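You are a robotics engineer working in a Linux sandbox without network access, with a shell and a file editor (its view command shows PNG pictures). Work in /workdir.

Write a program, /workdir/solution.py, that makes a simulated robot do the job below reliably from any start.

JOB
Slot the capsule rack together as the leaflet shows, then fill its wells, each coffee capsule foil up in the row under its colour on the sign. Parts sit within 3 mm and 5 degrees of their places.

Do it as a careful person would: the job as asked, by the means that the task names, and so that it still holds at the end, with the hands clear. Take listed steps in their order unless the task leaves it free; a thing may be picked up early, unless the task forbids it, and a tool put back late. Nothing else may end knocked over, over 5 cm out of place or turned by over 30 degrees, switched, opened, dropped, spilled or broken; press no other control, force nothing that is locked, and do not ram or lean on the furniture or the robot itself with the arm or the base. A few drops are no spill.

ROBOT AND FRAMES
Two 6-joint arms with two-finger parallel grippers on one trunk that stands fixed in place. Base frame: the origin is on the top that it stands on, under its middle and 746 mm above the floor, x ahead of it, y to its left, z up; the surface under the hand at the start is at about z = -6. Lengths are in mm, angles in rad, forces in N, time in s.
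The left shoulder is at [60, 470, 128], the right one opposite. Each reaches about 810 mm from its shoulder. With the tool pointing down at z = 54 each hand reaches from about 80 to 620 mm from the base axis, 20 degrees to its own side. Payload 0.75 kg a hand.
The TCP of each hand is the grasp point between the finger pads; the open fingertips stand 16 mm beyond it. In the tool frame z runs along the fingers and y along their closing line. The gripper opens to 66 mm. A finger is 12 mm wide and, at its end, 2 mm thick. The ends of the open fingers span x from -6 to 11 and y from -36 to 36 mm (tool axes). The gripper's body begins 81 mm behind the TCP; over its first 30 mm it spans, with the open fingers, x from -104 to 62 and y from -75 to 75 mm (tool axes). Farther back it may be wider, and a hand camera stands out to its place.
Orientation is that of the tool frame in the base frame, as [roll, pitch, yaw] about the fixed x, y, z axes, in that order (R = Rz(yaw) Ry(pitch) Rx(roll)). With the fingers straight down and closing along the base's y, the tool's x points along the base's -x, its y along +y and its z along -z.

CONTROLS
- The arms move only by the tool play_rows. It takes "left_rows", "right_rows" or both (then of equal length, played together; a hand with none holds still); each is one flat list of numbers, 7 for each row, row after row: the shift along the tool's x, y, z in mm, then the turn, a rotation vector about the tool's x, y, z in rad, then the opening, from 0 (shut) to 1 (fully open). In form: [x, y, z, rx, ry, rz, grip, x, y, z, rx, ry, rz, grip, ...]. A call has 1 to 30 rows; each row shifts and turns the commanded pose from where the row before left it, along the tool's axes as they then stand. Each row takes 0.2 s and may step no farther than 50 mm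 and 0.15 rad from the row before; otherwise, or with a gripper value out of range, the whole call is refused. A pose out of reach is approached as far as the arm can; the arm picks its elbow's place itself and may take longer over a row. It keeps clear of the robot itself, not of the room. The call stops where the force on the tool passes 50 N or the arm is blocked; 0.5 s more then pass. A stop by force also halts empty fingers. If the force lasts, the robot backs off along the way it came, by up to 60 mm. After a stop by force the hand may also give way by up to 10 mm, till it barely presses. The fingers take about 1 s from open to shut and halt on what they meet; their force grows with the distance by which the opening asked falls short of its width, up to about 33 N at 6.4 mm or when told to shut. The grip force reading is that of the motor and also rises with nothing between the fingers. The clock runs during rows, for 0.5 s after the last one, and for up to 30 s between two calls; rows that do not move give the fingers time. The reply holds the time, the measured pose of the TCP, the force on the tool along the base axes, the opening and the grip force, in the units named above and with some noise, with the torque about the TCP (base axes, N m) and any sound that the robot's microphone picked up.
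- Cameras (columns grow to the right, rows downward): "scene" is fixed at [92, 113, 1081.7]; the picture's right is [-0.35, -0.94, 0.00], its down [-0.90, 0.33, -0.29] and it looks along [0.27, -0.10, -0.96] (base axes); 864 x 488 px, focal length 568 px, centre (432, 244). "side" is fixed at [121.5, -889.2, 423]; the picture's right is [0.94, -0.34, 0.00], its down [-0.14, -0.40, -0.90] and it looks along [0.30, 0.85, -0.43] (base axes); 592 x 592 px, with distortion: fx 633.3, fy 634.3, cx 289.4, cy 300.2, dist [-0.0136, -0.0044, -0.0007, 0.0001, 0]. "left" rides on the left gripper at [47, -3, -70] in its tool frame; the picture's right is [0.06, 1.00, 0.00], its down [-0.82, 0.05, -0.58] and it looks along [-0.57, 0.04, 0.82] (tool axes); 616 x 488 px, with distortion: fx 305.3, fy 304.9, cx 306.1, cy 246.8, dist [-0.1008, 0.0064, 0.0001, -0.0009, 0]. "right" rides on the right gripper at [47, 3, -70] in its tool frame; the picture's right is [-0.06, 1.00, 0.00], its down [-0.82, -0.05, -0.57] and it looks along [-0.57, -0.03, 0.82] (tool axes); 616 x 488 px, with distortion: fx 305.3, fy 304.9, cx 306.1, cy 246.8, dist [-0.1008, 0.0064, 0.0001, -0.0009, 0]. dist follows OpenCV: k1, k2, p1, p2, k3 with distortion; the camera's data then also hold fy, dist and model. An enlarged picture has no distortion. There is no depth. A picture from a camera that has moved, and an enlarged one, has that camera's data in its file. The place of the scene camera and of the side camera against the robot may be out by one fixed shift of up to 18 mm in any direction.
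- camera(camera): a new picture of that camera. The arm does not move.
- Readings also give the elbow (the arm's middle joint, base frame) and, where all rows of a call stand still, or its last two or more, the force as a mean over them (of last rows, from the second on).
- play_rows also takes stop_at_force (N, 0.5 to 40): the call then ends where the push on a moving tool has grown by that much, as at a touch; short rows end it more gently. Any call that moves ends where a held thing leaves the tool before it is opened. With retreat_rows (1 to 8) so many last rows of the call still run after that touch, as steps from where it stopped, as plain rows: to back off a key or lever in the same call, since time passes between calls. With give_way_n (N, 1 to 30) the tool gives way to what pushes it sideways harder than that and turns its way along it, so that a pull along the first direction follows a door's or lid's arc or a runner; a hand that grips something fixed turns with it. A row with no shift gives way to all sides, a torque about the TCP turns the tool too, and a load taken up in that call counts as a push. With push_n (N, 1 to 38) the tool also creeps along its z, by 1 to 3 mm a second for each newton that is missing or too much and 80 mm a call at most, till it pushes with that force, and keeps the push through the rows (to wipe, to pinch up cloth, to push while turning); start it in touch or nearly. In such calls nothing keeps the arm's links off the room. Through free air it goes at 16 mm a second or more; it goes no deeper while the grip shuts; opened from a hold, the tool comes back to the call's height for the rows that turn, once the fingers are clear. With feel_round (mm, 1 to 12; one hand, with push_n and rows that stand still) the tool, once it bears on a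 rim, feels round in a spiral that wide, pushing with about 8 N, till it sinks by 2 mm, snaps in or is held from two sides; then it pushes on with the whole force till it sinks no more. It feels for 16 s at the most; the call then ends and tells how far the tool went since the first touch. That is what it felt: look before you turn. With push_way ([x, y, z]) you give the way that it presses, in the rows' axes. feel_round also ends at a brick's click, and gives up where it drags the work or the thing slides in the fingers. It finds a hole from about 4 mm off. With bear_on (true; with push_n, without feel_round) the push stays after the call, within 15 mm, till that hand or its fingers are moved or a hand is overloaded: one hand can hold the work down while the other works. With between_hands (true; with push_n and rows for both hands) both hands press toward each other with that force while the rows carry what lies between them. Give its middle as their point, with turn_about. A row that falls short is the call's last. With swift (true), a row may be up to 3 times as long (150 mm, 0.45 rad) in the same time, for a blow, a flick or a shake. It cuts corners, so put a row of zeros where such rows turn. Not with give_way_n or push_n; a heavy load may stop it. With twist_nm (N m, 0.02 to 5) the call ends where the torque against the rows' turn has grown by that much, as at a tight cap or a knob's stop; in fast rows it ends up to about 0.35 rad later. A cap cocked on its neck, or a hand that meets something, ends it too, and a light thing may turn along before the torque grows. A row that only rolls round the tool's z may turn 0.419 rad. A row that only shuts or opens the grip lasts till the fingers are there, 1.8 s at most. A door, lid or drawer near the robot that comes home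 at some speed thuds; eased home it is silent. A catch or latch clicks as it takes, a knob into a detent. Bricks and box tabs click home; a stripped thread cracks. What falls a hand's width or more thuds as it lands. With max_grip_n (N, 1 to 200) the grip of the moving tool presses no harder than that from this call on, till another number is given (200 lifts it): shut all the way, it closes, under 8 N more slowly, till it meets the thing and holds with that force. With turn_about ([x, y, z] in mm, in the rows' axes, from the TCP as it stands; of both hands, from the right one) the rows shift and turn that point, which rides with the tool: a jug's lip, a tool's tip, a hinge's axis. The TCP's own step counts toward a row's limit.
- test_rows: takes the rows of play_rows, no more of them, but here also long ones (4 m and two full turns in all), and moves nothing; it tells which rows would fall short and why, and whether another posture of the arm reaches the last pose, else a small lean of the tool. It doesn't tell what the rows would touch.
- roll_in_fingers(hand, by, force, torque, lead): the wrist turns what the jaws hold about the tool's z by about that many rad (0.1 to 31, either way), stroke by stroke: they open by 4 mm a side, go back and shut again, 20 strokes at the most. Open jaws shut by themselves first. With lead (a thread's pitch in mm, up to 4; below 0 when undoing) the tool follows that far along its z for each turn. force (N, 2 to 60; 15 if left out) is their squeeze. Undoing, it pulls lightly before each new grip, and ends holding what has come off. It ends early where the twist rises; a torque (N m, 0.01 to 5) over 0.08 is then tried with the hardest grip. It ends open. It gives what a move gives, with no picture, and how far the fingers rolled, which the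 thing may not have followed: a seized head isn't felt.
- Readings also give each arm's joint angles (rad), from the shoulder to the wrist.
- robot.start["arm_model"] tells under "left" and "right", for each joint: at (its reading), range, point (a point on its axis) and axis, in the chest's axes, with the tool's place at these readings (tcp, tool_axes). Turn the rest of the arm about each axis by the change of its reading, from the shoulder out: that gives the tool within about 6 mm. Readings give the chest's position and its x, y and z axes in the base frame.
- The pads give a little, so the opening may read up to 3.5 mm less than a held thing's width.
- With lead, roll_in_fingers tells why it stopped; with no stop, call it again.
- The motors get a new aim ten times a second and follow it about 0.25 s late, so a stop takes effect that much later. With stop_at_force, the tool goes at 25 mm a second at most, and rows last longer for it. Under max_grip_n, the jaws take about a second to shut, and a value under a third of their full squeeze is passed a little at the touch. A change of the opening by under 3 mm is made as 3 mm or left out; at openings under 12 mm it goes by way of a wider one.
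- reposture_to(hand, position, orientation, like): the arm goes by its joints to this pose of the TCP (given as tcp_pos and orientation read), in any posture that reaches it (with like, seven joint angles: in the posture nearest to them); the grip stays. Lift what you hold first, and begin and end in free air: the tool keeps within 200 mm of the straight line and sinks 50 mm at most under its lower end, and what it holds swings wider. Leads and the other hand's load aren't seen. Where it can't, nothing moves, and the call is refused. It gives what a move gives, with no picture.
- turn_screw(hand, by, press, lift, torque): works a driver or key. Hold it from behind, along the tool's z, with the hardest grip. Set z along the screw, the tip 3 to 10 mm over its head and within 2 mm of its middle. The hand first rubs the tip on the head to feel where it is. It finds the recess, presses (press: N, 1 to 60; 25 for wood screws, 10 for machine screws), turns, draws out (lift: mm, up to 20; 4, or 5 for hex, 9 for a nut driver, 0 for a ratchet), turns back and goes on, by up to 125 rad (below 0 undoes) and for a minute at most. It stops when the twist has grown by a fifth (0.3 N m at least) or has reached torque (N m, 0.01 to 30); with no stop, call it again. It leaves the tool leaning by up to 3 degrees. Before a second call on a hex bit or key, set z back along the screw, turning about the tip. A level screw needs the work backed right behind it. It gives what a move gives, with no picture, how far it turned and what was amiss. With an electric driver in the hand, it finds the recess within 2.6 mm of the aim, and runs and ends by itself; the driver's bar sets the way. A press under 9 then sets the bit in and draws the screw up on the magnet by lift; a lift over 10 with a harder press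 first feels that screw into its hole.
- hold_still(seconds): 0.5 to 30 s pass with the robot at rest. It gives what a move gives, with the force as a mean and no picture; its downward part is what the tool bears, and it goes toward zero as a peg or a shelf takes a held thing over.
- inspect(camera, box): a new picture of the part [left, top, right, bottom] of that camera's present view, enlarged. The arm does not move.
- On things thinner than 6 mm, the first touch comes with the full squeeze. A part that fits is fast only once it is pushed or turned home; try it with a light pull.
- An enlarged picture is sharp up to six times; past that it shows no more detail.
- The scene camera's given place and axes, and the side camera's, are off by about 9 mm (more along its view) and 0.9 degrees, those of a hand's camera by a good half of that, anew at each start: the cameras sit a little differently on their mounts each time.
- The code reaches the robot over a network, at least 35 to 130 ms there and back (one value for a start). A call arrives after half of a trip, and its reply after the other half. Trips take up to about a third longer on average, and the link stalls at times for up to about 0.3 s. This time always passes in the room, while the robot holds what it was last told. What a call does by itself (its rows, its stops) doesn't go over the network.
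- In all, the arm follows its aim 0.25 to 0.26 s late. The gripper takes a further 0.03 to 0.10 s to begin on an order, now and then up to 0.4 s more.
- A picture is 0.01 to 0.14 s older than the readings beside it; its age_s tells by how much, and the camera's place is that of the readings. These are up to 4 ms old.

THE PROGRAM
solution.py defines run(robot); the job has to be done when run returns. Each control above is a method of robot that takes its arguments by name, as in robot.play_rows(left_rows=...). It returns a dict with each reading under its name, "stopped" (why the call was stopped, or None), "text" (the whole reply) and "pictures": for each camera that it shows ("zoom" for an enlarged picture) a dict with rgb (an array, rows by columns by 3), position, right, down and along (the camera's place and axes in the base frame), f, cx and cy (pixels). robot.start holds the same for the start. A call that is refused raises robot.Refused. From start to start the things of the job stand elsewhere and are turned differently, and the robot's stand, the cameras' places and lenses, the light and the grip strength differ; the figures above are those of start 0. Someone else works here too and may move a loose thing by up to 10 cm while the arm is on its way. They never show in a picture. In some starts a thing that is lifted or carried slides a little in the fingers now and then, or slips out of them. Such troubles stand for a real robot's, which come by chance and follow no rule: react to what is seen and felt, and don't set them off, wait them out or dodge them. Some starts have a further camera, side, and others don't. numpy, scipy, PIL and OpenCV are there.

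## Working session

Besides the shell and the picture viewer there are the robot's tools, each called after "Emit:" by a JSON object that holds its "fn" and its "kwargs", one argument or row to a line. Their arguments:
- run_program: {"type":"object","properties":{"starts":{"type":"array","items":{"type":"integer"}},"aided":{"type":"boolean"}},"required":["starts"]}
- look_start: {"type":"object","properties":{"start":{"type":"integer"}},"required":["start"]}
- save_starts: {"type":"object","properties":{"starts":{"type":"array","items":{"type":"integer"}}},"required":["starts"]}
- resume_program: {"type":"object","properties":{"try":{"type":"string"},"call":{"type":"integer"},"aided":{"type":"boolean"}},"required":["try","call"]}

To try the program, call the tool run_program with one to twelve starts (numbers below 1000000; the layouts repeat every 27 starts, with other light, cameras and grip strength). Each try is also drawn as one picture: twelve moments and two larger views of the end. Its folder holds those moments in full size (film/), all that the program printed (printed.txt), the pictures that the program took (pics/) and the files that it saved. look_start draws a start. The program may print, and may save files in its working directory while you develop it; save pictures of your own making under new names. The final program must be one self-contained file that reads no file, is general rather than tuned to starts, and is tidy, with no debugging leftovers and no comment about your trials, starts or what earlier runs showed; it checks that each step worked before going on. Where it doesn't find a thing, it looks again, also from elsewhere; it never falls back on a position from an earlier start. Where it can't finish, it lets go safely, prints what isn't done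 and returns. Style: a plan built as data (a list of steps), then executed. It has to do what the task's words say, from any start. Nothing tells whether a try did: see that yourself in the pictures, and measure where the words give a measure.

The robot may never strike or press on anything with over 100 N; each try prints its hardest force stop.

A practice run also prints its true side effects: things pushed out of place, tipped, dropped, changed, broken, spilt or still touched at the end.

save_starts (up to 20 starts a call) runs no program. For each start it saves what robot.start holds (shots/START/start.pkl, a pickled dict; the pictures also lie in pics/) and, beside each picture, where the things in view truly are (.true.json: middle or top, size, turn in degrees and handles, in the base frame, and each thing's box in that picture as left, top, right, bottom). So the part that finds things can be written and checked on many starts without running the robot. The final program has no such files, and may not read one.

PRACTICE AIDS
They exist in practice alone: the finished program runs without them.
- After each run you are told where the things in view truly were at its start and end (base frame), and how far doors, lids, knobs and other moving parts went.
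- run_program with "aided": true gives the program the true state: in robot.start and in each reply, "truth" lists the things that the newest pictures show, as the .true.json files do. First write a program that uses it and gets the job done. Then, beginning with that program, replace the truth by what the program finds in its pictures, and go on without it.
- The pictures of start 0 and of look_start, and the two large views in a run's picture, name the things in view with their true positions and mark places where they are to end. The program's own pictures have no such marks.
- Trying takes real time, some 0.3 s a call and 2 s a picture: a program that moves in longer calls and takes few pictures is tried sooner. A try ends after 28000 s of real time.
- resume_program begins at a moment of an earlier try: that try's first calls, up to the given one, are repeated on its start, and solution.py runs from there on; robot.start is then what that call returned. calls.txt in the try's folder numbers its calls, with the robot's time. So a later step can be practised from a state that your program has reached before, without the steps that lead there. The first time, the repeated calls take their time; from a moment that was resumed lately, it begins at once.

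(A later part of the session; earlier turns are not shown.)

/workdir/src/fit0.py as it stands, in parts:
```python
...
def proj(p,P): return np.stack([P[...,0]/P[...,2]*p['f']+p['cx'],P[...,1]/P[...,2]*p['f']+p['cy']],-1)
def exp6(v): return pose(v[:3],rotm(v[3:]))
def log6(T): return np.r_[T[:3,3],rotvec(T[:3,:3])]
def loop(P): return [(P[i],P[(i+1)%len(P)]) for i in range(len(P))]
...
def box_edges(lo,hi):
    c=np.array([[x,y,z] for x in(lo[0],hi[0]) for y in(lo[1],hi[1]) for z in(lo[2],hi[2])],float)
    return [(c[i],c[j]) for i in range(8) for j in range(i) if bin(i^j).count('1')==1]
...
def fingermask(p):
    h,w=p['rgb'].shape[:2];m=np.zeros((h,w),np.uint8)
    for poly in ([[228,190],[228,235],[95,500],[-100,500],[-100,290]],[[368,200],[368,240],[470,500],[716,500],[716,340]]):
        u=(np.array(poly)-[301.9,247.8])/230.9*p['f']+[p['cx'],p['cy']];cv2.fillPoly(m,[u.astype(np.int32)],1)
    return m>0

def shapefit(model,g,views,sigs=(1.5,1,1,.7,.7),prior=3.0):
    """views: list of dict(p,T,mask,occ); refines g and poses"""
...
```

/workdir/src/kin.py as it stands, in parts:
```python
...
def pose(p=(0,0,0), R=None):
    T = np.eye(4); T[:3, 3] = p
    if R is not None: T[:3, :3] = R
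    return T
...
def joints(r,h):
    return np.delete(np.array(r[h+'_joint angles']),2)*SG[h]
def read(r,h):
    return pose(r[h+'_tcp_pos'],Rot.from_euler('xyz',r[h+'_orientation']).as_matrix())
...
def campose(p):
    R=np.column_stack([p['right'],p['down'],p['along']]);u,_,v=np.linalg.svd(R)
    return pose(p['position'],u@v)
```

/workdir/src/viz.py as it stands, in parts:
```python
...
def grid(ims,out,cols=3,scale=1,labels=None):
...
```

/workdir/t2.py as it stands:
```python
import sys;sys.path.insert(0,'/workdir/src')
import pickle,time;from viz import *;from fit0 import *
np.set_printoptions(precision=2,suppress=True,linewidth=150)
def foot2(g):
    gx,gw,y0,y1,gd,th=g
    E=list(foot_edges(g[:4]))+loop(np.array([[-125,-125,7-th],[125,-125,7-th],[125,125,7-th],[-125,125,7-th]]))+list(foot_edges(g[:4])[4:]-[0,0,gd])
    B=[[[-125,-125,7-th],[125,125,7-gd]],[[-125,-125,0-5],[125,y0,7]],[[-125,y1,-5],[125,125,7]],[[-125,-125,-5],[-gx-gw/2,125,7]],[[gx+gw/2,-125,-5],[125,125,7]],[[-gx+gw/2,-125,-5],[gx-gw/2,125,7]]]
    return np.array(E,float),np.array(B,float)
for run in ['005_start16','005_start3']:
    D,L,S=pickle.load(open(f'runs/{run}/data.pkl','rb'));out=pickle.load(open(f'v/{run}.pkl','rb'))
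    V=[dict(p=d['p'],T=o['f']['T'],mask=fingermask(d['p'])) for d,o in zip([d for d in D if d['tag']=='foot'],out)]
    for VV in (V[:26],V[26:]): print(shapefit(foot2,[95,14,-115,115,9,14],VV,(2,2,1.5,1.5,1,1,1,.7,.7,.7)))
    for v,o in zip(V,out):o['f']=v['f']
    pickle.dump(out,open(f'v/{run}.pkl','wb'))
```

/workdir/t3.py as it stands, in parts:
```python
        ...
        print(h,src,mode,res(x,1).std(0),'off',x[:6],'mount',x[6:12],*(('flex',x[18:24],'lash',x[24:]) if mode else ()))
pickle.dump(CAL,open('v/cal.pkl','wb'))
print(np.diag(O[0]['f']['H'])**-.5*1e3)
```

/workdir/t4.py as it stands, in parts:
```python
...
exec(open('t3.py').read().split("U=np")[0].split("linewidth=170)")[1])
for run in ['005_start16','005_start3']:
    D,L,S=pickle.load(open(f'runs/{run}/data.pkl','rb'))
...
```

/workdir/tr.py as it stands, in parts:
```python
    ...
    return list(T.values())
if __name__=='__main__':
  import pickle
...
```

Emit:
{"fn": "run_program", "kwargs": {
  "starts": [3],
  "aided": true
}}

```text
start 3: the program ran to its end; ended at 274 s after 249 calls; force stops 0; side effects: none; picture: runs/006_start3/film.png
truly, at the start (base frame, mm): slate foot middle [332.0, 24.0, 7.0], turned -90.0 degrees; stepped side middle [503.0, 333.0, 88.0], turned -90.0 degrees; stepped side middle [457.0, 333.0, 88.0], turned -90.0 degrees; cross rail middle [371.0, 334.0, 23.0], turned -90.0 degrees; flavour sign middle [413.0, 333.0, 39.0], turned -90.0 degrees; capsule shelf middle [297.0, 334.0, 8.0], turned -89.0 degrees; coffee capsule middle [363.0, -171.0, 12.0], turned -90.0 degrees; coffee capsule middle [363.0, -319.0, 12.0], turned 4.0 degrees; coffee capsule middle [363.0, -245.0, 12.0], turned -43.0 degrees; capsule shelf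 middle [92.0, 235.0, 4.0], turned -55.0 degrees; coffee capsule middle [431.0, -246.0, 12.0], turned 145.0 degrees; coffee capsule middle [499.0, -172.0, 12.0], turned -74.0 degrees; coffee capsule middle [431.0, -172.0, 12.0], turned 98.0 degrees; capsule shelf middle [291.0, -281.0, 8.0], turned -91.0 degrees; coffee capsule middle [431.0, -394.0, 12.0], turned -121.0 degrees; coffee capsule middle [312.0, -451.0, 8.0], turned 109.0 degrees
truly, at the end (base frame, mm): slate foot middle [331.0, 24.0, 7.0], turned -90.0 degrees; stepped side middle [426.0, 283.0, 26.0], turned -66.0 degrees; stepped side middle [450.0, 311.0, 38.0], turned -68.0 degrees; cross rail middle [379.0, 333.0, 35.0], turned -90.0 degrees; flavour sign middle [424.0, 335.0, 63.0], turned -90.0 degrees; capsule shelf middle [297.0, 334.0, 8.0], turned -89.0 degrees; coffee capsule middle [363.0, -172.0, 12.0], turned -90.0 degrees; coffee capsule middle [363.0, -320.0, 12.0], turned 4.0 degrees; coffee capsule middle [363.0, -246.0, 12.0], turned -43.0 degrees; capsule shelf middle [92.0, 235.0, 4.0], turned -55.0 degrees; coffee capsule middle [431.0, -246.0, 12.0], turned 145.0 degrees; coffee capsule middle [499.0, -172.0, 12.0], turned -74.0 degrees; coffee capsule middle [431.0, -172.0, 12.0], turned 98.0 degrees; capsule shelf middle [291.0, -281.0, 8.0], turned -91.0 degrees; coffee capsule middle [431.0, -394.0, 12.0], turned -121.0 degrees; coffee capsule middle [312.0, -452.0, 8.0], turned 108.0 degrees
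stepped side 11.7 32.5
[6.5, -0.1, 23.1] 29.700000000000003
cross rail 5.1 33.3
[-4.1, 1.5, 25.5] 11.200000000000003
flavour sign 5.1 32.6
[-3.8, 2.3, 35.9] 22.599999999999994
```

```bash
cd /workdir; python3 - <<'E'
import sys;sys.path.insert(0,'/workdir/src')
import pickle;from viz import *;from kin import *
np.set_printoptions(precision=1,suppress=True,linewidth=220)
D,L,S=pickle.load(open('runs/006_start3/data.pkl','rb'))
print([(i,d['tag']) for i,d in enumerate(D)])
I=[0,3,5,9,10,11,12,13,14]
grid([D[i]['p']['rgb'] for i in I],'v/a.png',3,.75,I)
I=[i for i,d in enumerate(D) if d['tag'] in('stepped side','cross rail','flavour sign')]
I=[15,17,18]+[I[0],I[1],I[2]]+[i for i in I[1:] if D[i-1]['tag']!=D[i]['tag']]+[I[-1]]
grid([D[i]['p']['rgb'] for i in I],'v/b.png',3,1,I)
Q=np.array([[ik('right',c),ik('right',read(r,'right')),joints(r,'right')] for t,c,r in L['right']])*1e3
for j in range(6): print(j,' '.join('%.0f'%x for x in np.diff(Q[:,1,j])))
for j in (1,2): print(j,' '.join('%.0f'%x for x in Q[:,2,j]-Q[:,1,j]))
for j in (1,2): print(j,' '.join('%.0f'%x for x in Q[:,0,j]-Q[:,1,j]))
E
```

```text
[(0, 'footz'), (1, 'footz'), (2, 'footz'), (3, 'footz'), (4, 'foot'), (5, 'shelf'), (6, 'shelf'), (7, 'shelf'), (8, 'holder'), (9, 'caps'), (10, 'shelfh'), (11, 'shelfh'), (12, 'shelfh'), (13, 'caph'), (14, 'pre'), (15, 'at'), (16, 'shut'), (17, 'up'), (18, 'stepped side'), (19, 'stepped side'), (20, 'stepped side'), (21, 'stepped side'), (22, 'stepped side'), (23, 'stepped side'), (24, 'stepped side'), (25, 'stepped side'), (26, 'pre'), (27, 'at'), (28, 'shut'), (29, 'up'), (30, 'cross rail'), (31, 'cross rail'), (32, 'cross rail'), (33, 'cross rail'), (34, 'cross rail'), (35, 'cross rail'), (36, 'cross rail'), (37, 'cross rail'), (38, 'pre'), (39, 'at'), (40, 'shut'), (41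, 'up'), (42, 'flavour sign'), (43, 'flavour sign'), (44, 'flavour sign'), (45, 'flavour sign'), (46, 'flavour sign'), (47, 'flavour sign'), (48, 'flavour sign'), (49, 'flavour sign')]
0 0 0 0 0 -3 1 -0 -1 -4 -1 -0 -4 -1 -2 -1 0 -5 -0 -2 -2 0 -2 -1 -2 -1 -2 -2 -2 -1 -2 -1 -1 -0 -3 -2 -0 1 4 0 1 1 3 4 -0 -0 1 0 2 1 2 1 0 3 2 2 1 -1 3 5 1 0 1 2 5 -1 0 2 1 -0 1 1 3 1 1 1 0 -3 -5 -7 -5 -6 -7 -2 -5 -4 -8 -2 -5 -6 -0 6 9 1 5 6 4 4 5 5 5 9 3 4
1 -1 -2 2 0 -1 1 -0 -1 -1 1 -0 0 1 -0 -0 -1 2 -2 0 1 -1 0 -0 -2 -1 -4 -1 -3 -0 -2 -2 1 -4 -1 0 -0 0 0 -0 -1 1 -0 -1 1 1 2 -0 -2 0 1 -1 0 -0 -0 1 -1 2 -2 -0 -0 3 -2 5 0 -1 4 0 -1 5 -0 -0 5 -0 3 1 1 0 1 -1 0 1 -1 -7 -5 -3 -4 -5 -2 -6 -0 0 0 1 -1 0 -1 3 6 2 6 4 3 6
2 1 4 -8 0 1 -1 0 -0 1 -4 -1 -1 -3 -2 -6 -4 -3 3 -0 -5 -1 -3 -0 1 -5 -2 3 -2 1 -6 3 -6 3 -5 0 0 0 -1 0 1 1 1 5 -1 -1 0 10 4 -0 2 2 -0 -0 3 -1 3 0 3 1 3 -4 6 -1 2 5 1 -1 5 -2 4 1 -1 3 5 2 -2 1 -5 -3 -1 -14 -6 -1 -5 -8 -5 -3 -8 -3 -5 7 2 -2 3 7 6 9 -1 8 4 9 7 4
3 0 -6 -0 0 2 -7 -0 -3 1 -4 -0 0 -4 -1 1 -3 1 -4 -3 -0 -2 -1 -1 -0 -1 -0 0 -2 -3 -1 -1 -1 -2 1 -3 0 -2 -3 3 -0 2 -0 -1 10 2 -0 0 -0 0 1 7 2 -2 0 1 6 2 -2 -0 0 7 1 -1 0 7 1 -1 -1 9 0 0 -1 1 7 0 -6 -5 -5 -4 -3 -4 -4 -10 -0 -8 0 -10 -8 -1 3 -0 2 10 7 -1 8 5 5 7 6 -0 8 7
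4 -4 -3 3 0 -6 -3 -0 -7 1 -0 -1 1 -4 0 1 2 -4 -3 -1 1 -1 2 -6 -4 0 -4 -1 -3 -0 0 -3 4 -7 1 -1 -0 -3 1 7 -0 2 -1 -1 6 2 1 -2 -0 0 2 5 1 2 1 0 5 1 -0 -1 -0 10 -2 2 0 -2 5 1 -2 7 -0 -1 5 -1 3 -2 -3 -5 -1 -6 -8 -0 -7 -6 -4 -4 -4 -7 -4 -4 -1 1 5 10 5 5 -0 5 9 0 3 7 2 2
5 -0 -1 0 0 -3 2 -0 -1 -4 0 0 -4 -0 1 -1 -2 -3 0 1 -3 -1 -1 -9 -1 -0 -2 -2 -2 2 -3 -1 -1 -0 -1 -2 -0 1 2 -0 1 -2 3 3 -1 -1 2 -1 2 -1 12 1 -2 4 2 3 1 -3 4 5 -1 1 -0 1 5 0 0 0 2 -2 1 1 11 3 -0 -0 -3 0 -4 -6 -11 -4 -4 -0 -3 -13 -7 1 -5 -3 -1 7 7 -1 3 6 2 10 6 2 4 8 -0 12
1 0 1 2 1 1 2 1 1 2 3 2 2 2 1 1 2 2 1 2 2 1 2 1 2 2 3 1 3 2 2 0 2 1 2 3 3 3 3 2 3 3 3 3 2 3 1 -1 -1 1 1 1 1 1 1 1 1 2 0 2 2 2 -1 1 1 1 2 2 1 3 0 1 1 0 3 3 3 3 3 2 3 3 2 3 2 2 3 3 1 3 2 1 1 1 -0 1 1 1 3 2 2 1 1 3 -0
2 -1 -1 -5 -1 -1 -2 -1 -1 -3 -4 -3 -4 -2 -2 -3 -2 -4 -1 -4 -4 -1 -2 -0 0 -2 -2 -0 -3 -3 -3 1 -2 -0 -3 -2 -3 -3 -3 -2 -2 -3 -2 -3 -4 -3 -2 1 0 -4 -4 -1 -3 -3 -3 -2 -2 -5 -1 -2 -3 -5 1 -3 -2 -2 -3 -2 -1 -3 -1 -1 -2 -1 -1 -2 -4 -2 -2 -2 -3 -2 -2 -1 -2 -3 -4 -2 -1 -3 -2 -1 -1 -1 3 -1 -1 -1 -4 0 -3 -1 -2 -3 -1
1 -13 -14 -14 -17 -19 -19 -22 -23 -24 -24 -27 -28 -30 -32 -33 -34 -35 -38 -38 -40 -42 -43 -45 -46 -46 -46 -44 -44 -43 -44 -44 -44 -47 -45 -45 -47 -46 -44 -43 -41 -39 -39 -37 -34 -33 -33 -33 -31 -27 -26 -25 -23 -22 -20 -18 -17 -14 -15 -12 -10 -8 -10 -7 -10 -8 -6 -9 -8 -5 -9 -7 -5 -8 -6 -8 -8 -13 -18 -24 -28 -33 -39 -43 -42 -42 -44 -44 -45 -47 -47 -42 -37 -32 -28 -22 -17 -12 -10 -11 -8 -9 -8 -6 -7
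2 -6 -8 -13 -6 -8 -10 -10 -12 -13 -15 -13 -13 -14 -13 -12 -8 -6 -4 -8 -10 -6 -6 -4 -6 -8 -4 -3 -8 -7 -9 -4 -9 -4 -8 -5 -7 -5 -4 -1 0 1 1 1 -2 1 3 4 -4 -6 -5 -5 -6 -4 -3 -4 -2 -3 -2 -3 -3 -5 1 -4 -1 -2 -6 -5 -3 -7 -3 -5 -5 -2 -4 -7 -7 -10 -16 -16 -18 -22 -13 -12 -16 -17 -13 -14 -16 -13 -15 -5 -7 -4 3 4 3 2 -2 3 0 1 -3 -5 -3
```

View /workdir/v/a.png

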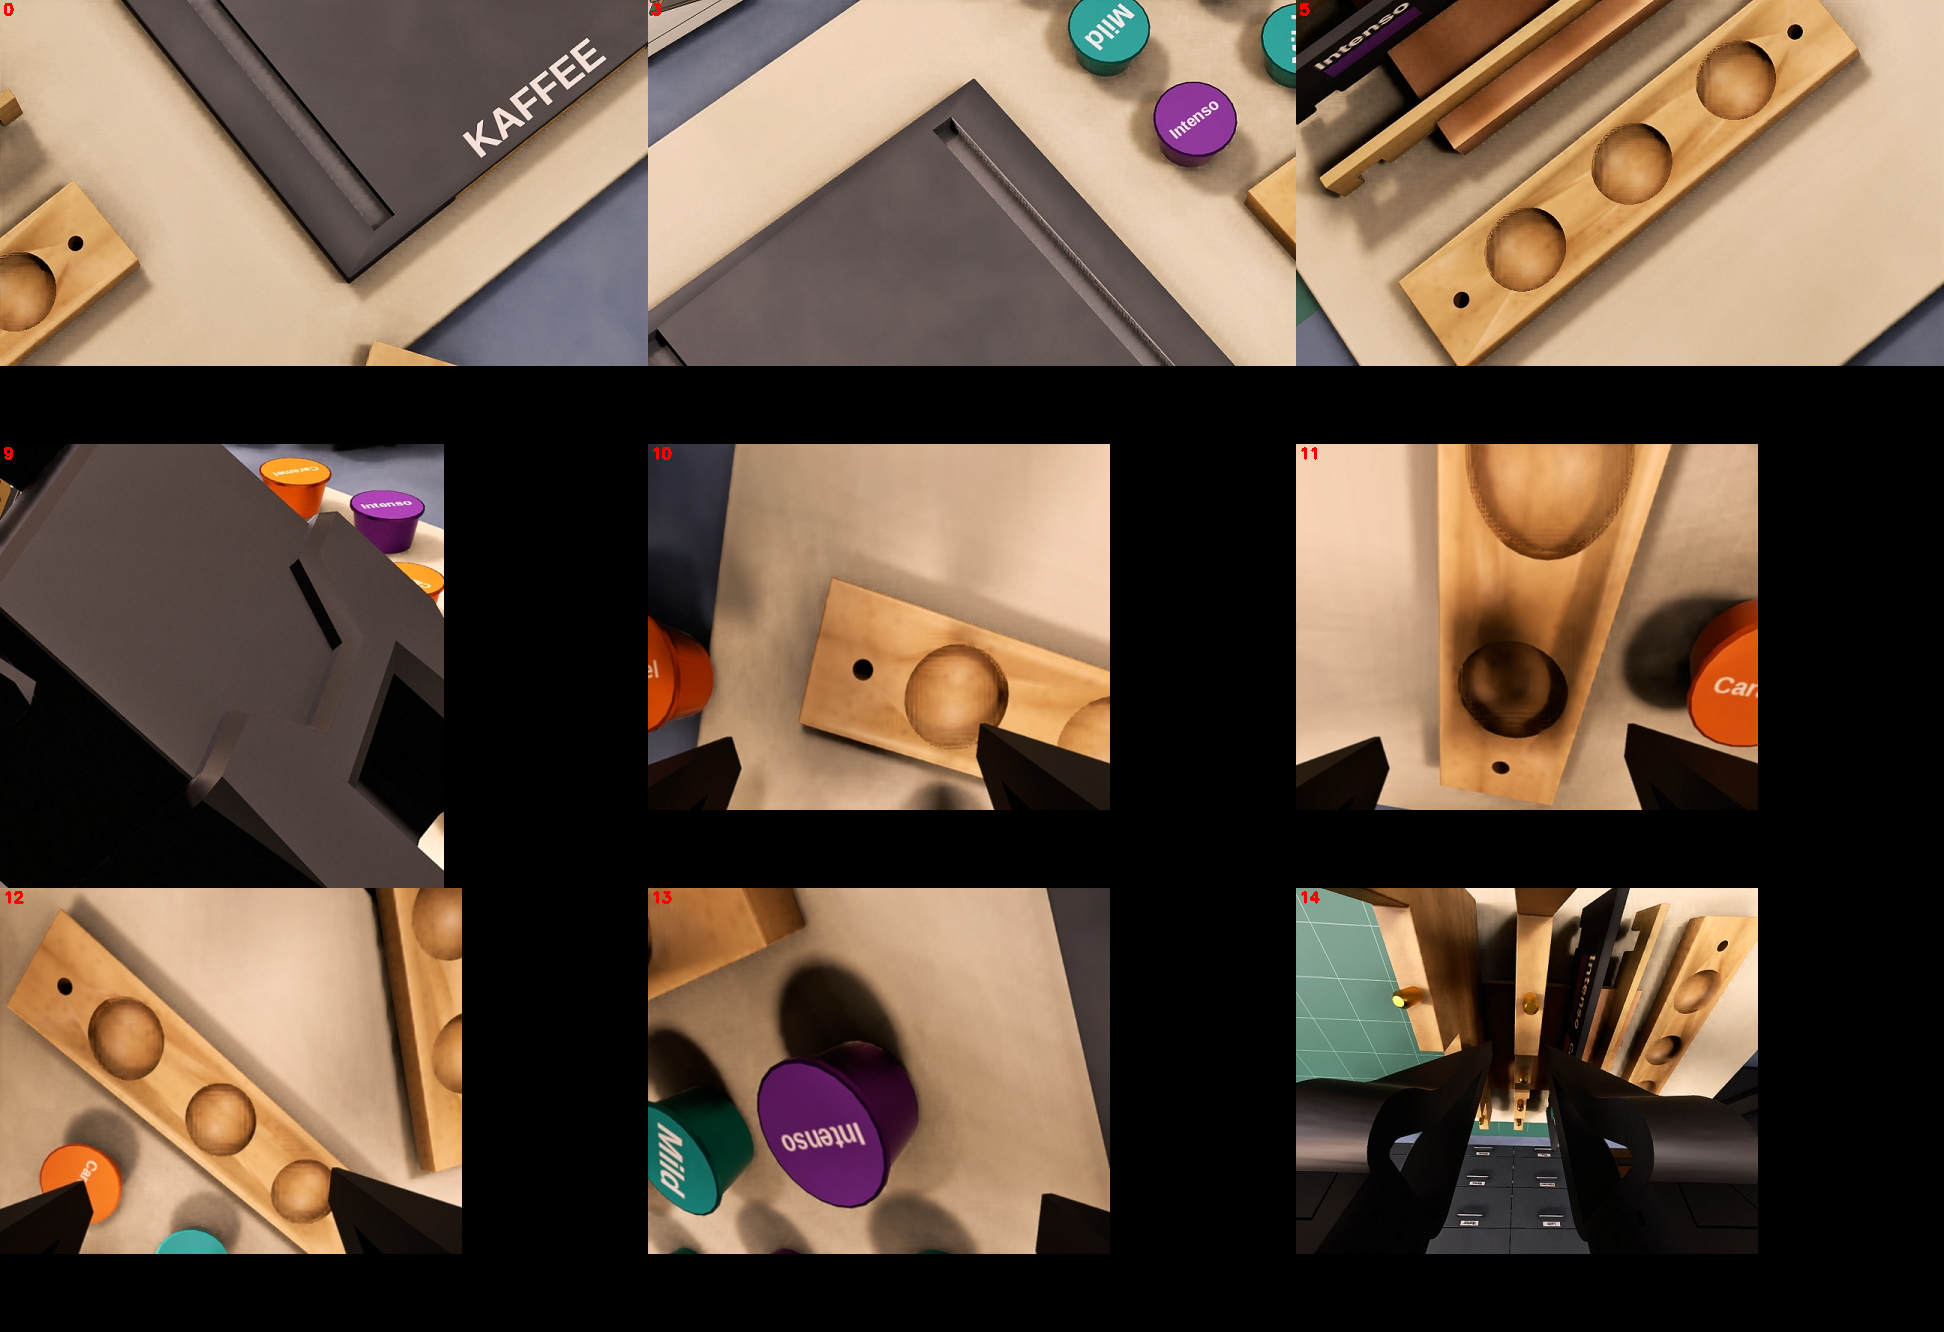

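View /workdir/v/b.png

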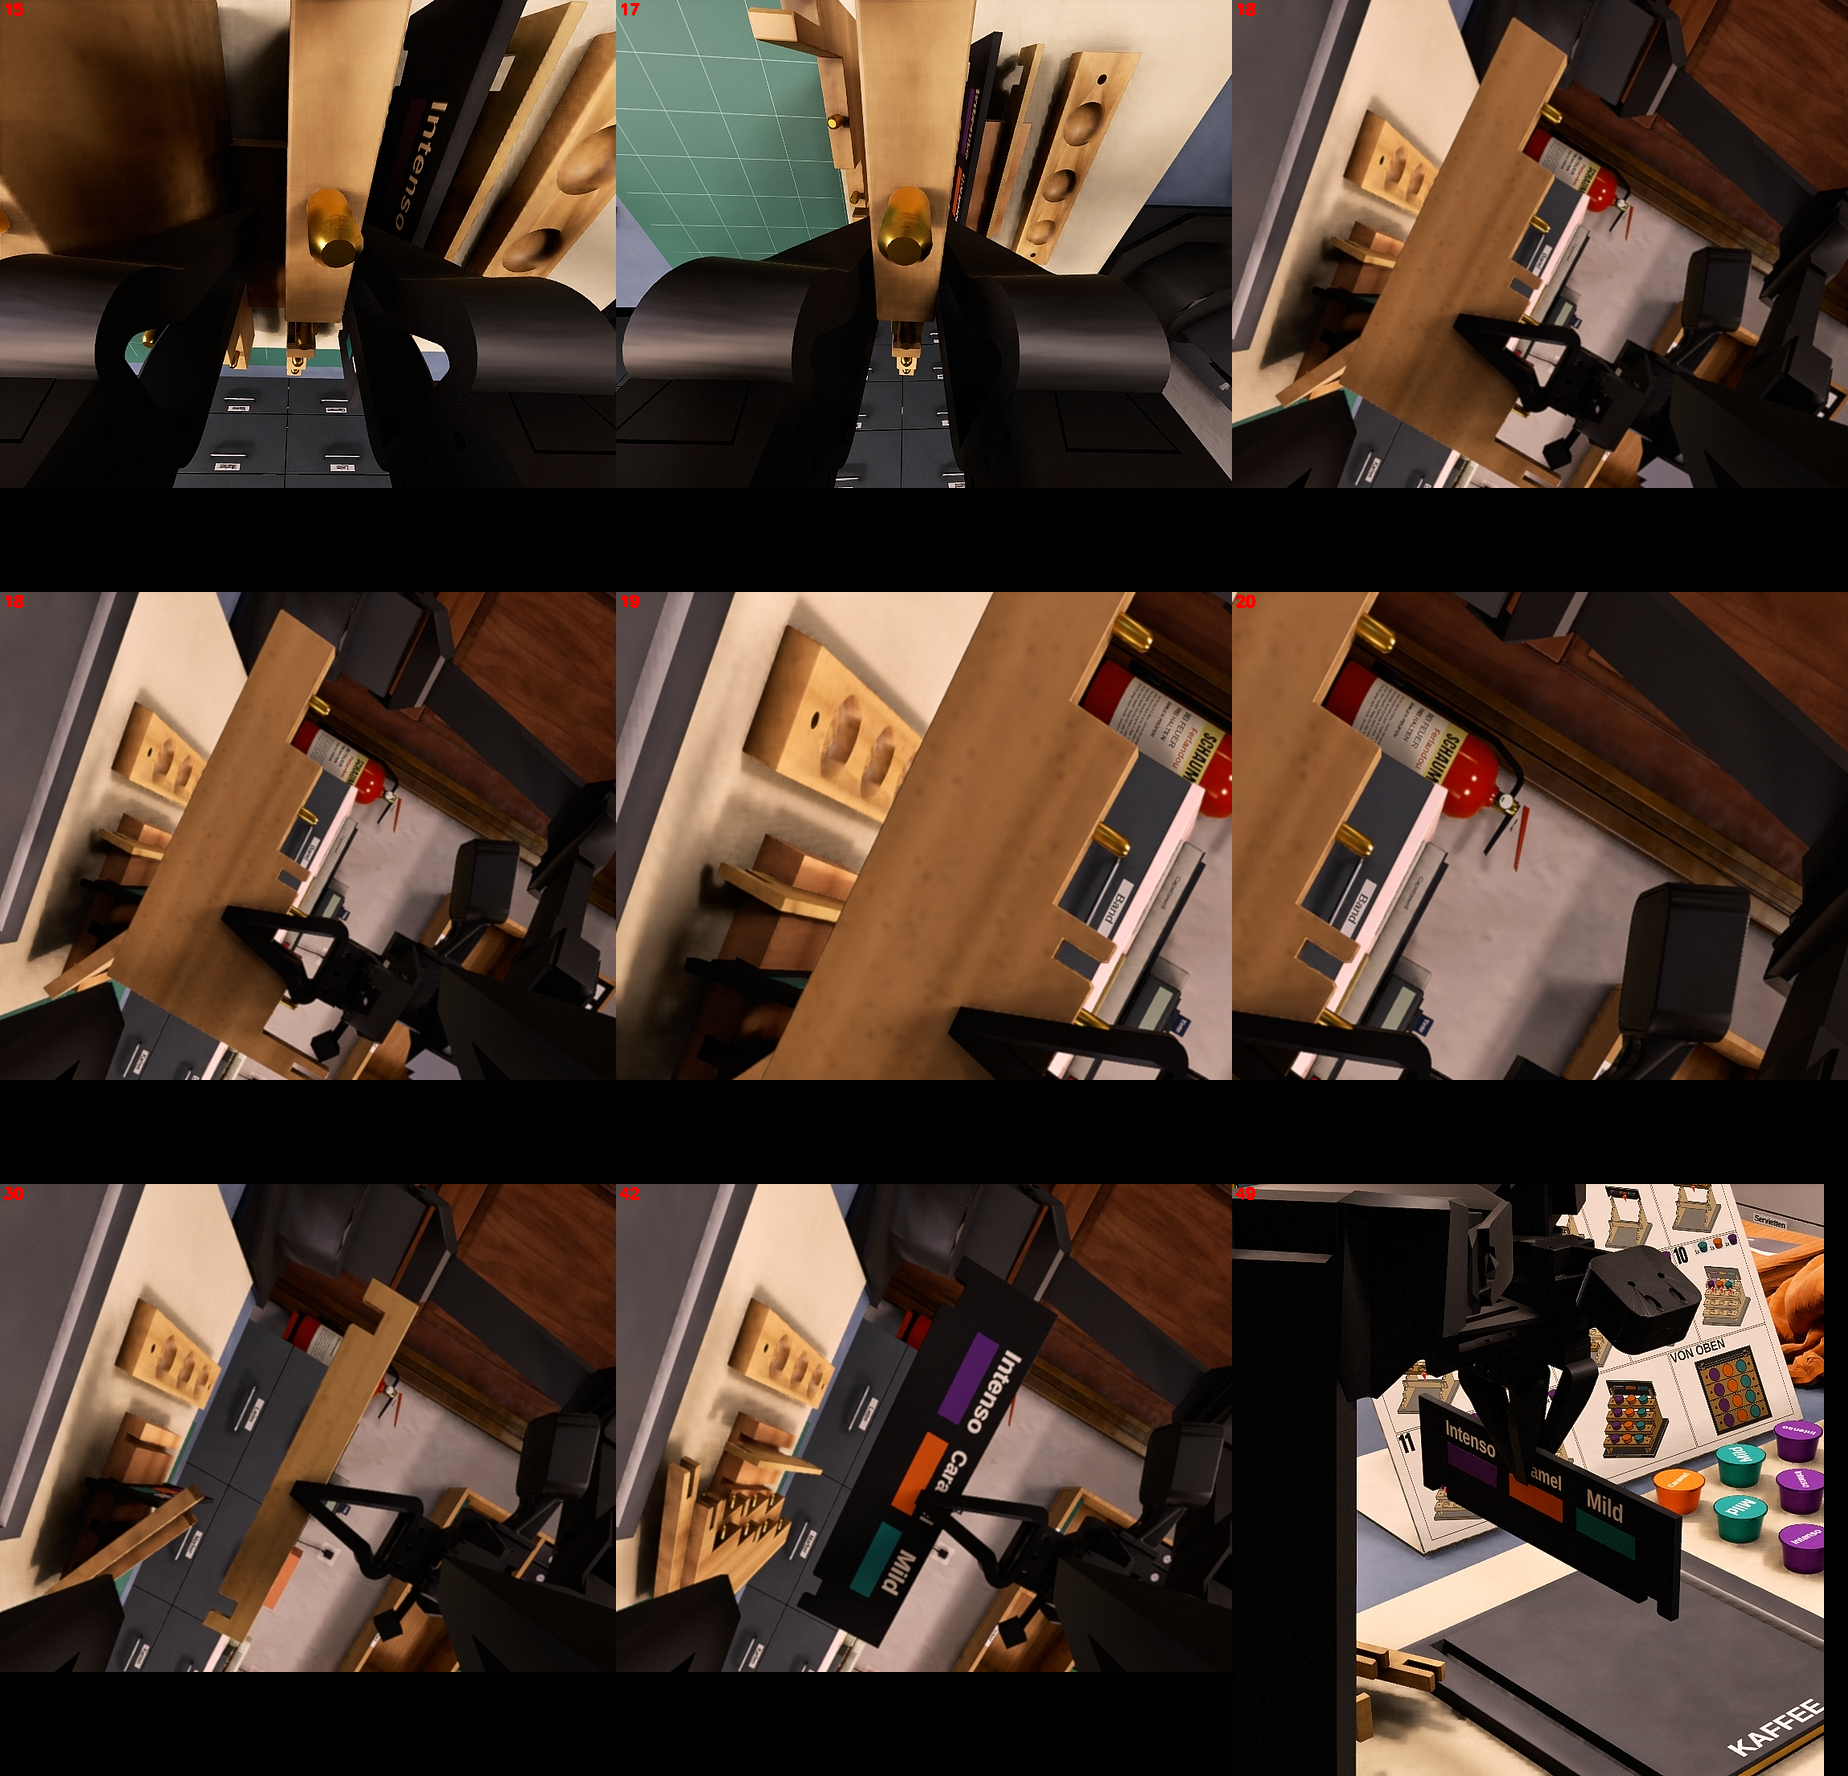

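```bash
cd /workdir; cat > t5.py <<'E'
import sys;sys.path.insert(0,'/workdir/src')
import pickle,time;from viz import *;from fit0 import *;from dev import DOWN
np.set_printoptions(precision=2,suppress=True,linewidth=170)
D,L,S=pickle.load(open('runs/006_start3/data.pkl','rb'));CAL=pickle.load(open('v/cal.pkl','rb'))
NOM={'left':exp6([48.24,-2.71,-70.75,-.49,-.4615,1.4595]),'right':exp6([46.98,3.28,-69.61,-.4691,-.4983,1.5748])}
def cam(d):
    h=d['cam'];o,M=CAL['005_start3',h];return fk(h,ik(h,campose(d['p'])@inv(NOM[h]))+o)@M
def tool(d):
    return fk('left',ik('left',read(d['r'],'left'))+CAL['005_start3','left'][0])
def rect(p,T,y,xr,zr,k,ax=1):
    X,Z=np.meshgrid(np.arange(xr[0]*k,xr[1]*k)/k,np.arange(zr[1]*k,zr[0]*k,-1)/k)
    u=proj(p,xf(T,np.stack([X,X*0+y,Z] if ax==1 else [X,Z,X*0+y],-1)))-0.5
    im=cv2.remap(p['rgb'],u.astype(np.float32),None,cv2.INTER_CUBIC)
    im=(255*(im/255)**0.6).astype(np.uint8)
    im[(X%10==0)&(Z%1==0)|(Z%10==0)&(X%1==0)]=(0,255,255)
    for x in range(-200,200,20): cv2.putText(im,str(x),(int((x-xr[0])*k),im.shape[0]-4),0,.4,(255,255,0));cv2.putText(im,str(x),(22,int((zr[1]-x)*k)),0,.4,(255,255,0))
    return im
def pnp(p,P,u):
    K=np.array([[p['f'],0,p['cx']],[0,p['f'],p['cy']],[0,0,1]])
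if __name__=='__main__':
  ims=[]
  for i,gp,y,zr in((18,[30,0,-15],-6,(-90,150)),(30,[0,0,14],-3,(-25,215)),(42,[0,0,24],-3,(-40,45))):
    d=D[i];T=inv(cam(d))@tool(d)@inv(pose(gp,DOWN@rz(np.pi)))
    ims.append(rect(d['p'],T,y,(-130,130),zr if i!=30 else (-25,25),5))
  Image.fromarray(np.vstack(ims)).save('v/a.png')
E
python3 t5.py
```

```text
(no output)
```

View /workdir/v/a.png

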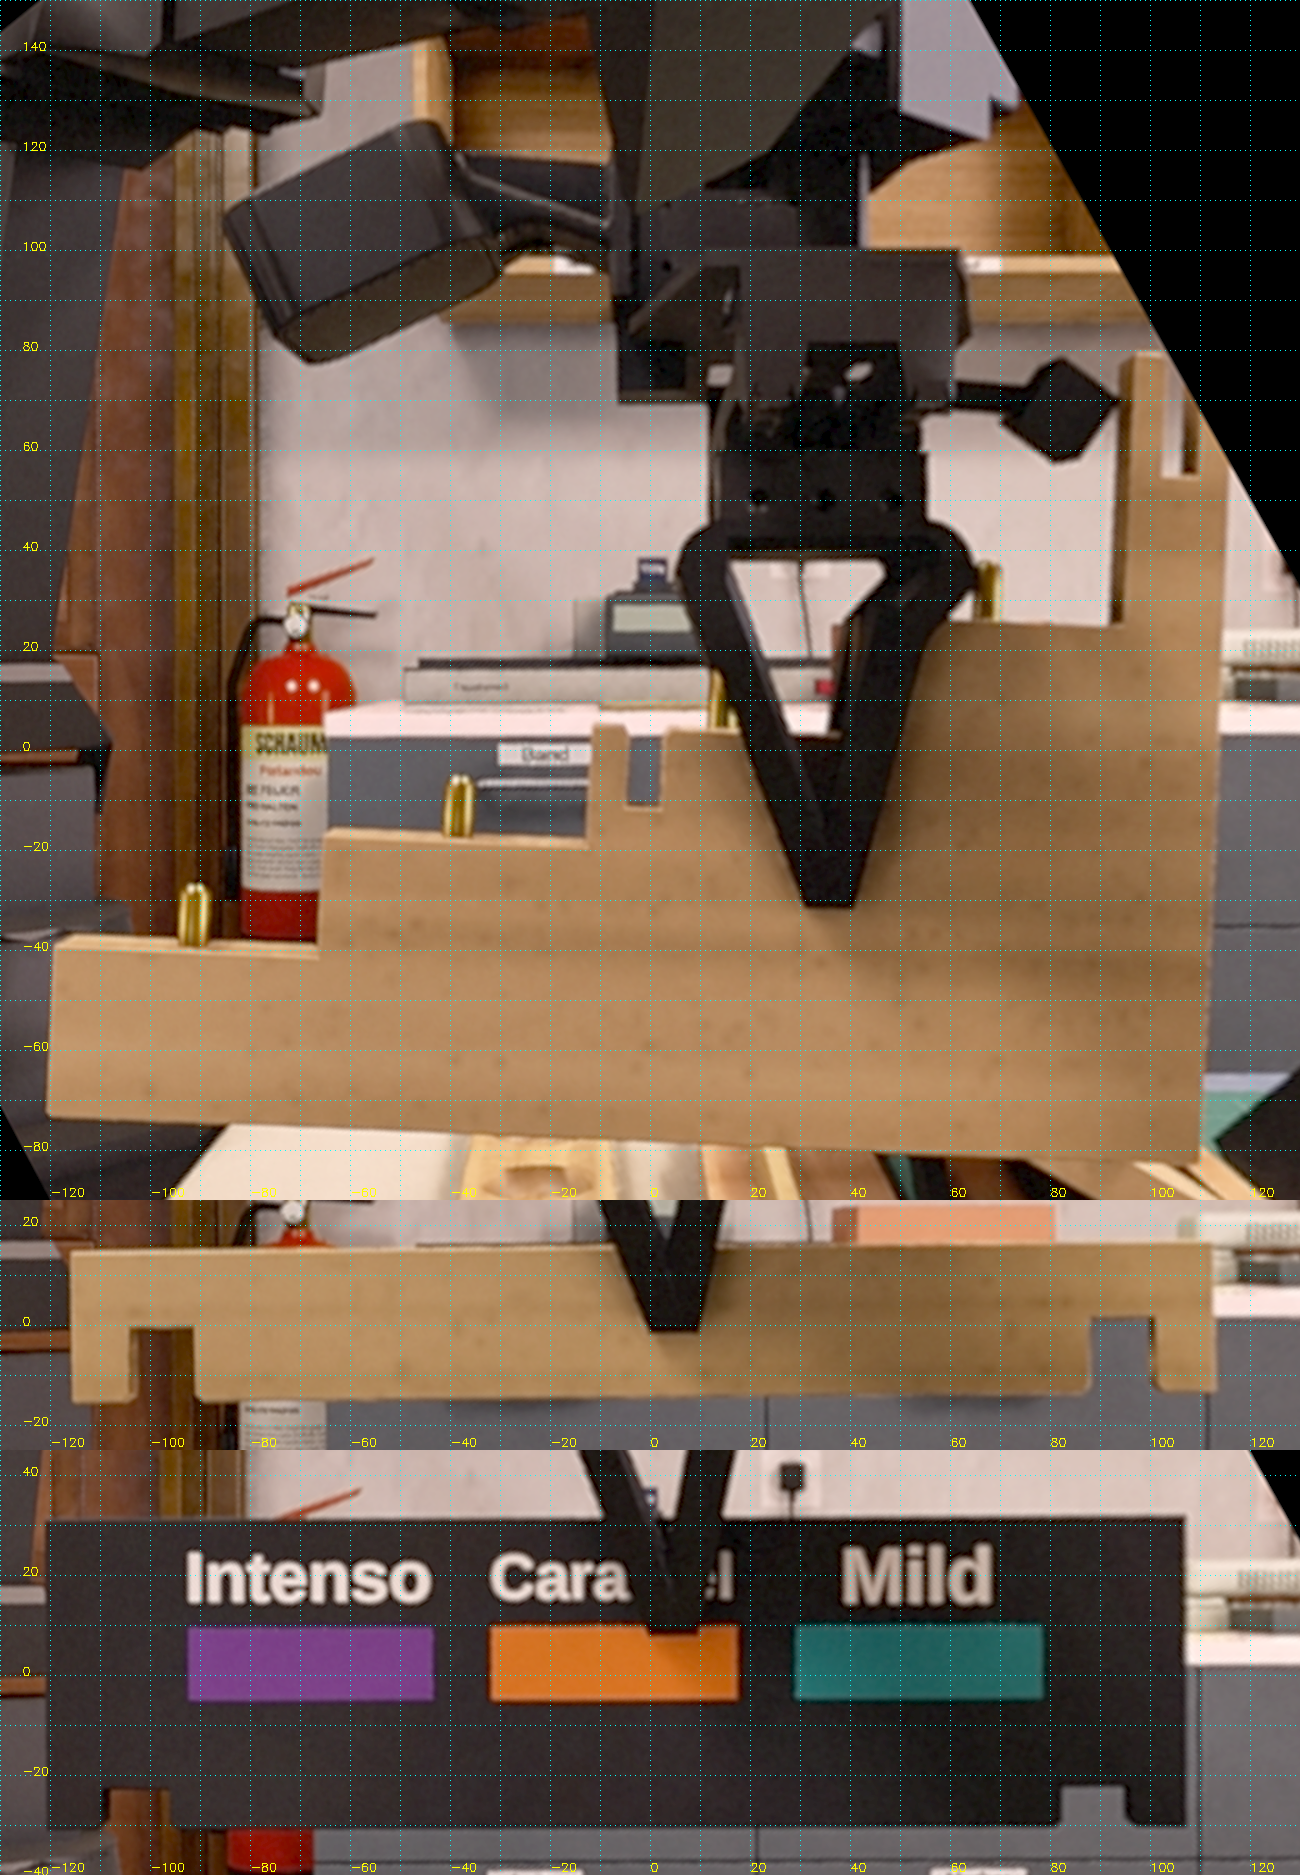

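```bash
cd /workdir; cat > t6.py <<'E'
from t5 import *
def prism(poly,t):
    a=np.array([[x,-t/2,z] for x,z in poly]);b=a*[1,-1,1]
    return loop(a)+loop(b)+list(zip(a,b))
def side(g):
    x1,x2,x3,x4,z1,z2,z3,z4,s0,s1,sz,p0,p1,pz=g[:14]
    poly=[(-114,-80),(-114,z1),(x1,z1),(x1,z2),(x2,z2),(x2,z3),(s0,z3),(s0,sz),(s1,sz),(s1,z3),(x3,z3),(x3,z4),(x4,z4),(x4,80),(p0,80),(p0,pz),(p1,pz),(p1,80),(114,80),(114,-80)]
    B=[[[a[0],-6,-80],[b[0],6,a[1]]] for a,b in zip(poly[1:-1:2],poly[2::2])]+[[[-114,-6,-80],[114,6,z1]]]
    return np.array(prism(poly,12),float),np.array(B,float)
def bar(H):
    def m(g):
        c,w,d=g;a,b=c-w/2,c+w/2;z=-H/2
        poly=[(-113,-z),(-113,z),(-b,z),(-b,z+d),(-a,z+d),(-a,z),(a,z),(a,z+d),(b,z+d),(b,z),(113,z),(113,-z)]
        return np.array(prism(poly,6),float),np.array([[[p[0],-3,p[1]],[q[0],3,-z]] for p,q in zip(poly[1:-1:2],poly[2::2])],float)
    return m
ims=[]
for i0,gp,m,g,y,zr in((18,[30,0,-15],side,[-61,-8,41,95,-45,-22,1,24,-1,6,-14,102,109,56],-6,(-85,85)),(30,[0,0,14],bar(30),[96,13,15],-3,(-18,18)),(42,[0,0,24],bar(62),[96,13,8],-3,(-34,14))):
    V=[];corr=np.eye(4)
    for i in range(i0,i0+7):
        d=D[i];T0=inv(cam(d))@tool(d)@inv(pose(gp,DOWN@rz(np.pi)));p=d['p']
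        f=fit(p,T0@corr,*m(g),np.diag([5,2,3,.01,.03,.01] if i==i0 else [.7]*3+[.004]*3)**2,fingermask(p))
        if i==i0:
            V0=[dict(p=p,T=f['T'],mask=fingermask(p))];g,_=shapefit(m,g,V0,(4,4,3,3,2,2,1,1));f=V0[0]['f'];corr=inv(T0)@f['T'];print(log6(corr)*[1,1,1,1e3,1e3,1e3])
        V.append(dict(p=p,T=f['T'],mask=fingermask(p)))
    print(*shapefit(m,g,V,(3,2,2,1.5,1,1,.7,.7)),np.array([v['f']['score'] for v in V]),sep='\n')
    R=[rect(v['p'],v['T'],0 if i0==18 else y,(-118,118),zr,8) for v in V[:5]];im=R[0]
    for r in R[1:]: k=cv2.erode((r.sum(2)>0).astype(np.uint8),np.ones((15,15)))>0;im[k]=r[k]
    ims.append(im)
Image.fromarray(np.vstack(ims)).save('v/a.png')
def circle(c,r,n=24): return loop([np.array(c)+[r*np.cos(a),r*np.sin(a),0] for a in np.arange(n)*2*np.pi/n])
def shelf(g):
    hx,hr,wx,wr,hy=g
    return np.array(box_edges([-113,-25,-8],[113,25,8])+circle([hx,hy,8],hr,8)+circle([-hx,hy,8],hr,8)+sum([circle([x*wx,0,8],wr) for x in(-1,0,1)],[])),np.array([[[-113,-25,-8],[113,25,8.]]])
V=[]
for i,t in zip((5,6,7),[t for t in S['truth'] if t['name']=='capsule shelf']):
    p=D[i]['p'];T=inv(campose(p))@pose(t['centre'],rz(np.radians(t['yaw'])));g=[96,3.7,60,18.5,0]
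    f=fit(p,T,*shelf(g),np.diag([12,12,10,.02,.02,.02])**2);V.append(dict(p=p,T=f['T']))
print(shapefit(shelf,g,V,(3,2,2,1,1,1)),[v['f']['score'] for v in V])
exec(open('t2.py').read().split('for run')[0]);V=[]
for i in range(5):
    p=D[i]['p'];t=S['truth'][0];T=inv(campose(p))@pose(t['centre'],rz(np.radians(t['yaw'])));g=[96,13.5,-115,115,9,14]
    if i==0: p4=D[4]['p'];T4=fit(p4,T,*foot2(g),np.diag([12,12,10,.02,.02,.02])**2)['T']
    f=fit(p,T4,*foot2(g),np.diag([.5,.5,1,.002,.002,.002])**2);V.append(dict(p=p,T=f['T']))
print(shapefit(foot2,g,V,(2,2,1,1,1)),[v['f']['score'] for v in V])
E
python3 t6.py
```

```text
[ -2.39  -3.06   3.53 -64.74  36.84 -28.26]
[-61.73  -9.63  38.22  94.61 -45.98 -22.09   1.16  25.    -1.98   4.61 -15.1  100.77 108.    55.62]
[0.08 0.08 0.07 0.06 0.06 0.05 0.06 0.07 0.08 0.07 0.06 0.07 0.07 0.08]
[0.72 0.7  0.7  0.73 0.67 0.56 0.66]
[ -1.47  -3.8    1.07 -11.57  -9.32   3.72]
[94.97 13.19 14.63]
[0.04 0.05 0.04]
[0.72 0.7  0.74 0.69 0.73 0.69 0.75]
[-7.13 -3.04  0.62 15.29 -4.69 -6.78]
[95.25 13.67  8.01]
[0.05 0.06 0.04]
[0.8  0.78 0.77 0.89 0.89 0.68 0.71]
(array([95.29,  3.81, 60.18, 18.81,  0.18]), array([0.03, 0.02, 0.02, 0.01, 0.03])) [np.float64(0.7464619056608104), np.float64(0.9279130075937627), np.float64(0.881159785049512)]
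(array([  95.42,   12.88, -114.98,  114.73,    9.57,   16.37]), array([0.04, 0.04, 0.06, 0.06, 0.15, 0.36])) [np.float64(0.9070983763754822), np.float64(0.9337732891407118), np.float64(0.8819919587650973), np.float64(0.8897418125914708), np.float64(0.8314288914350648)]
```

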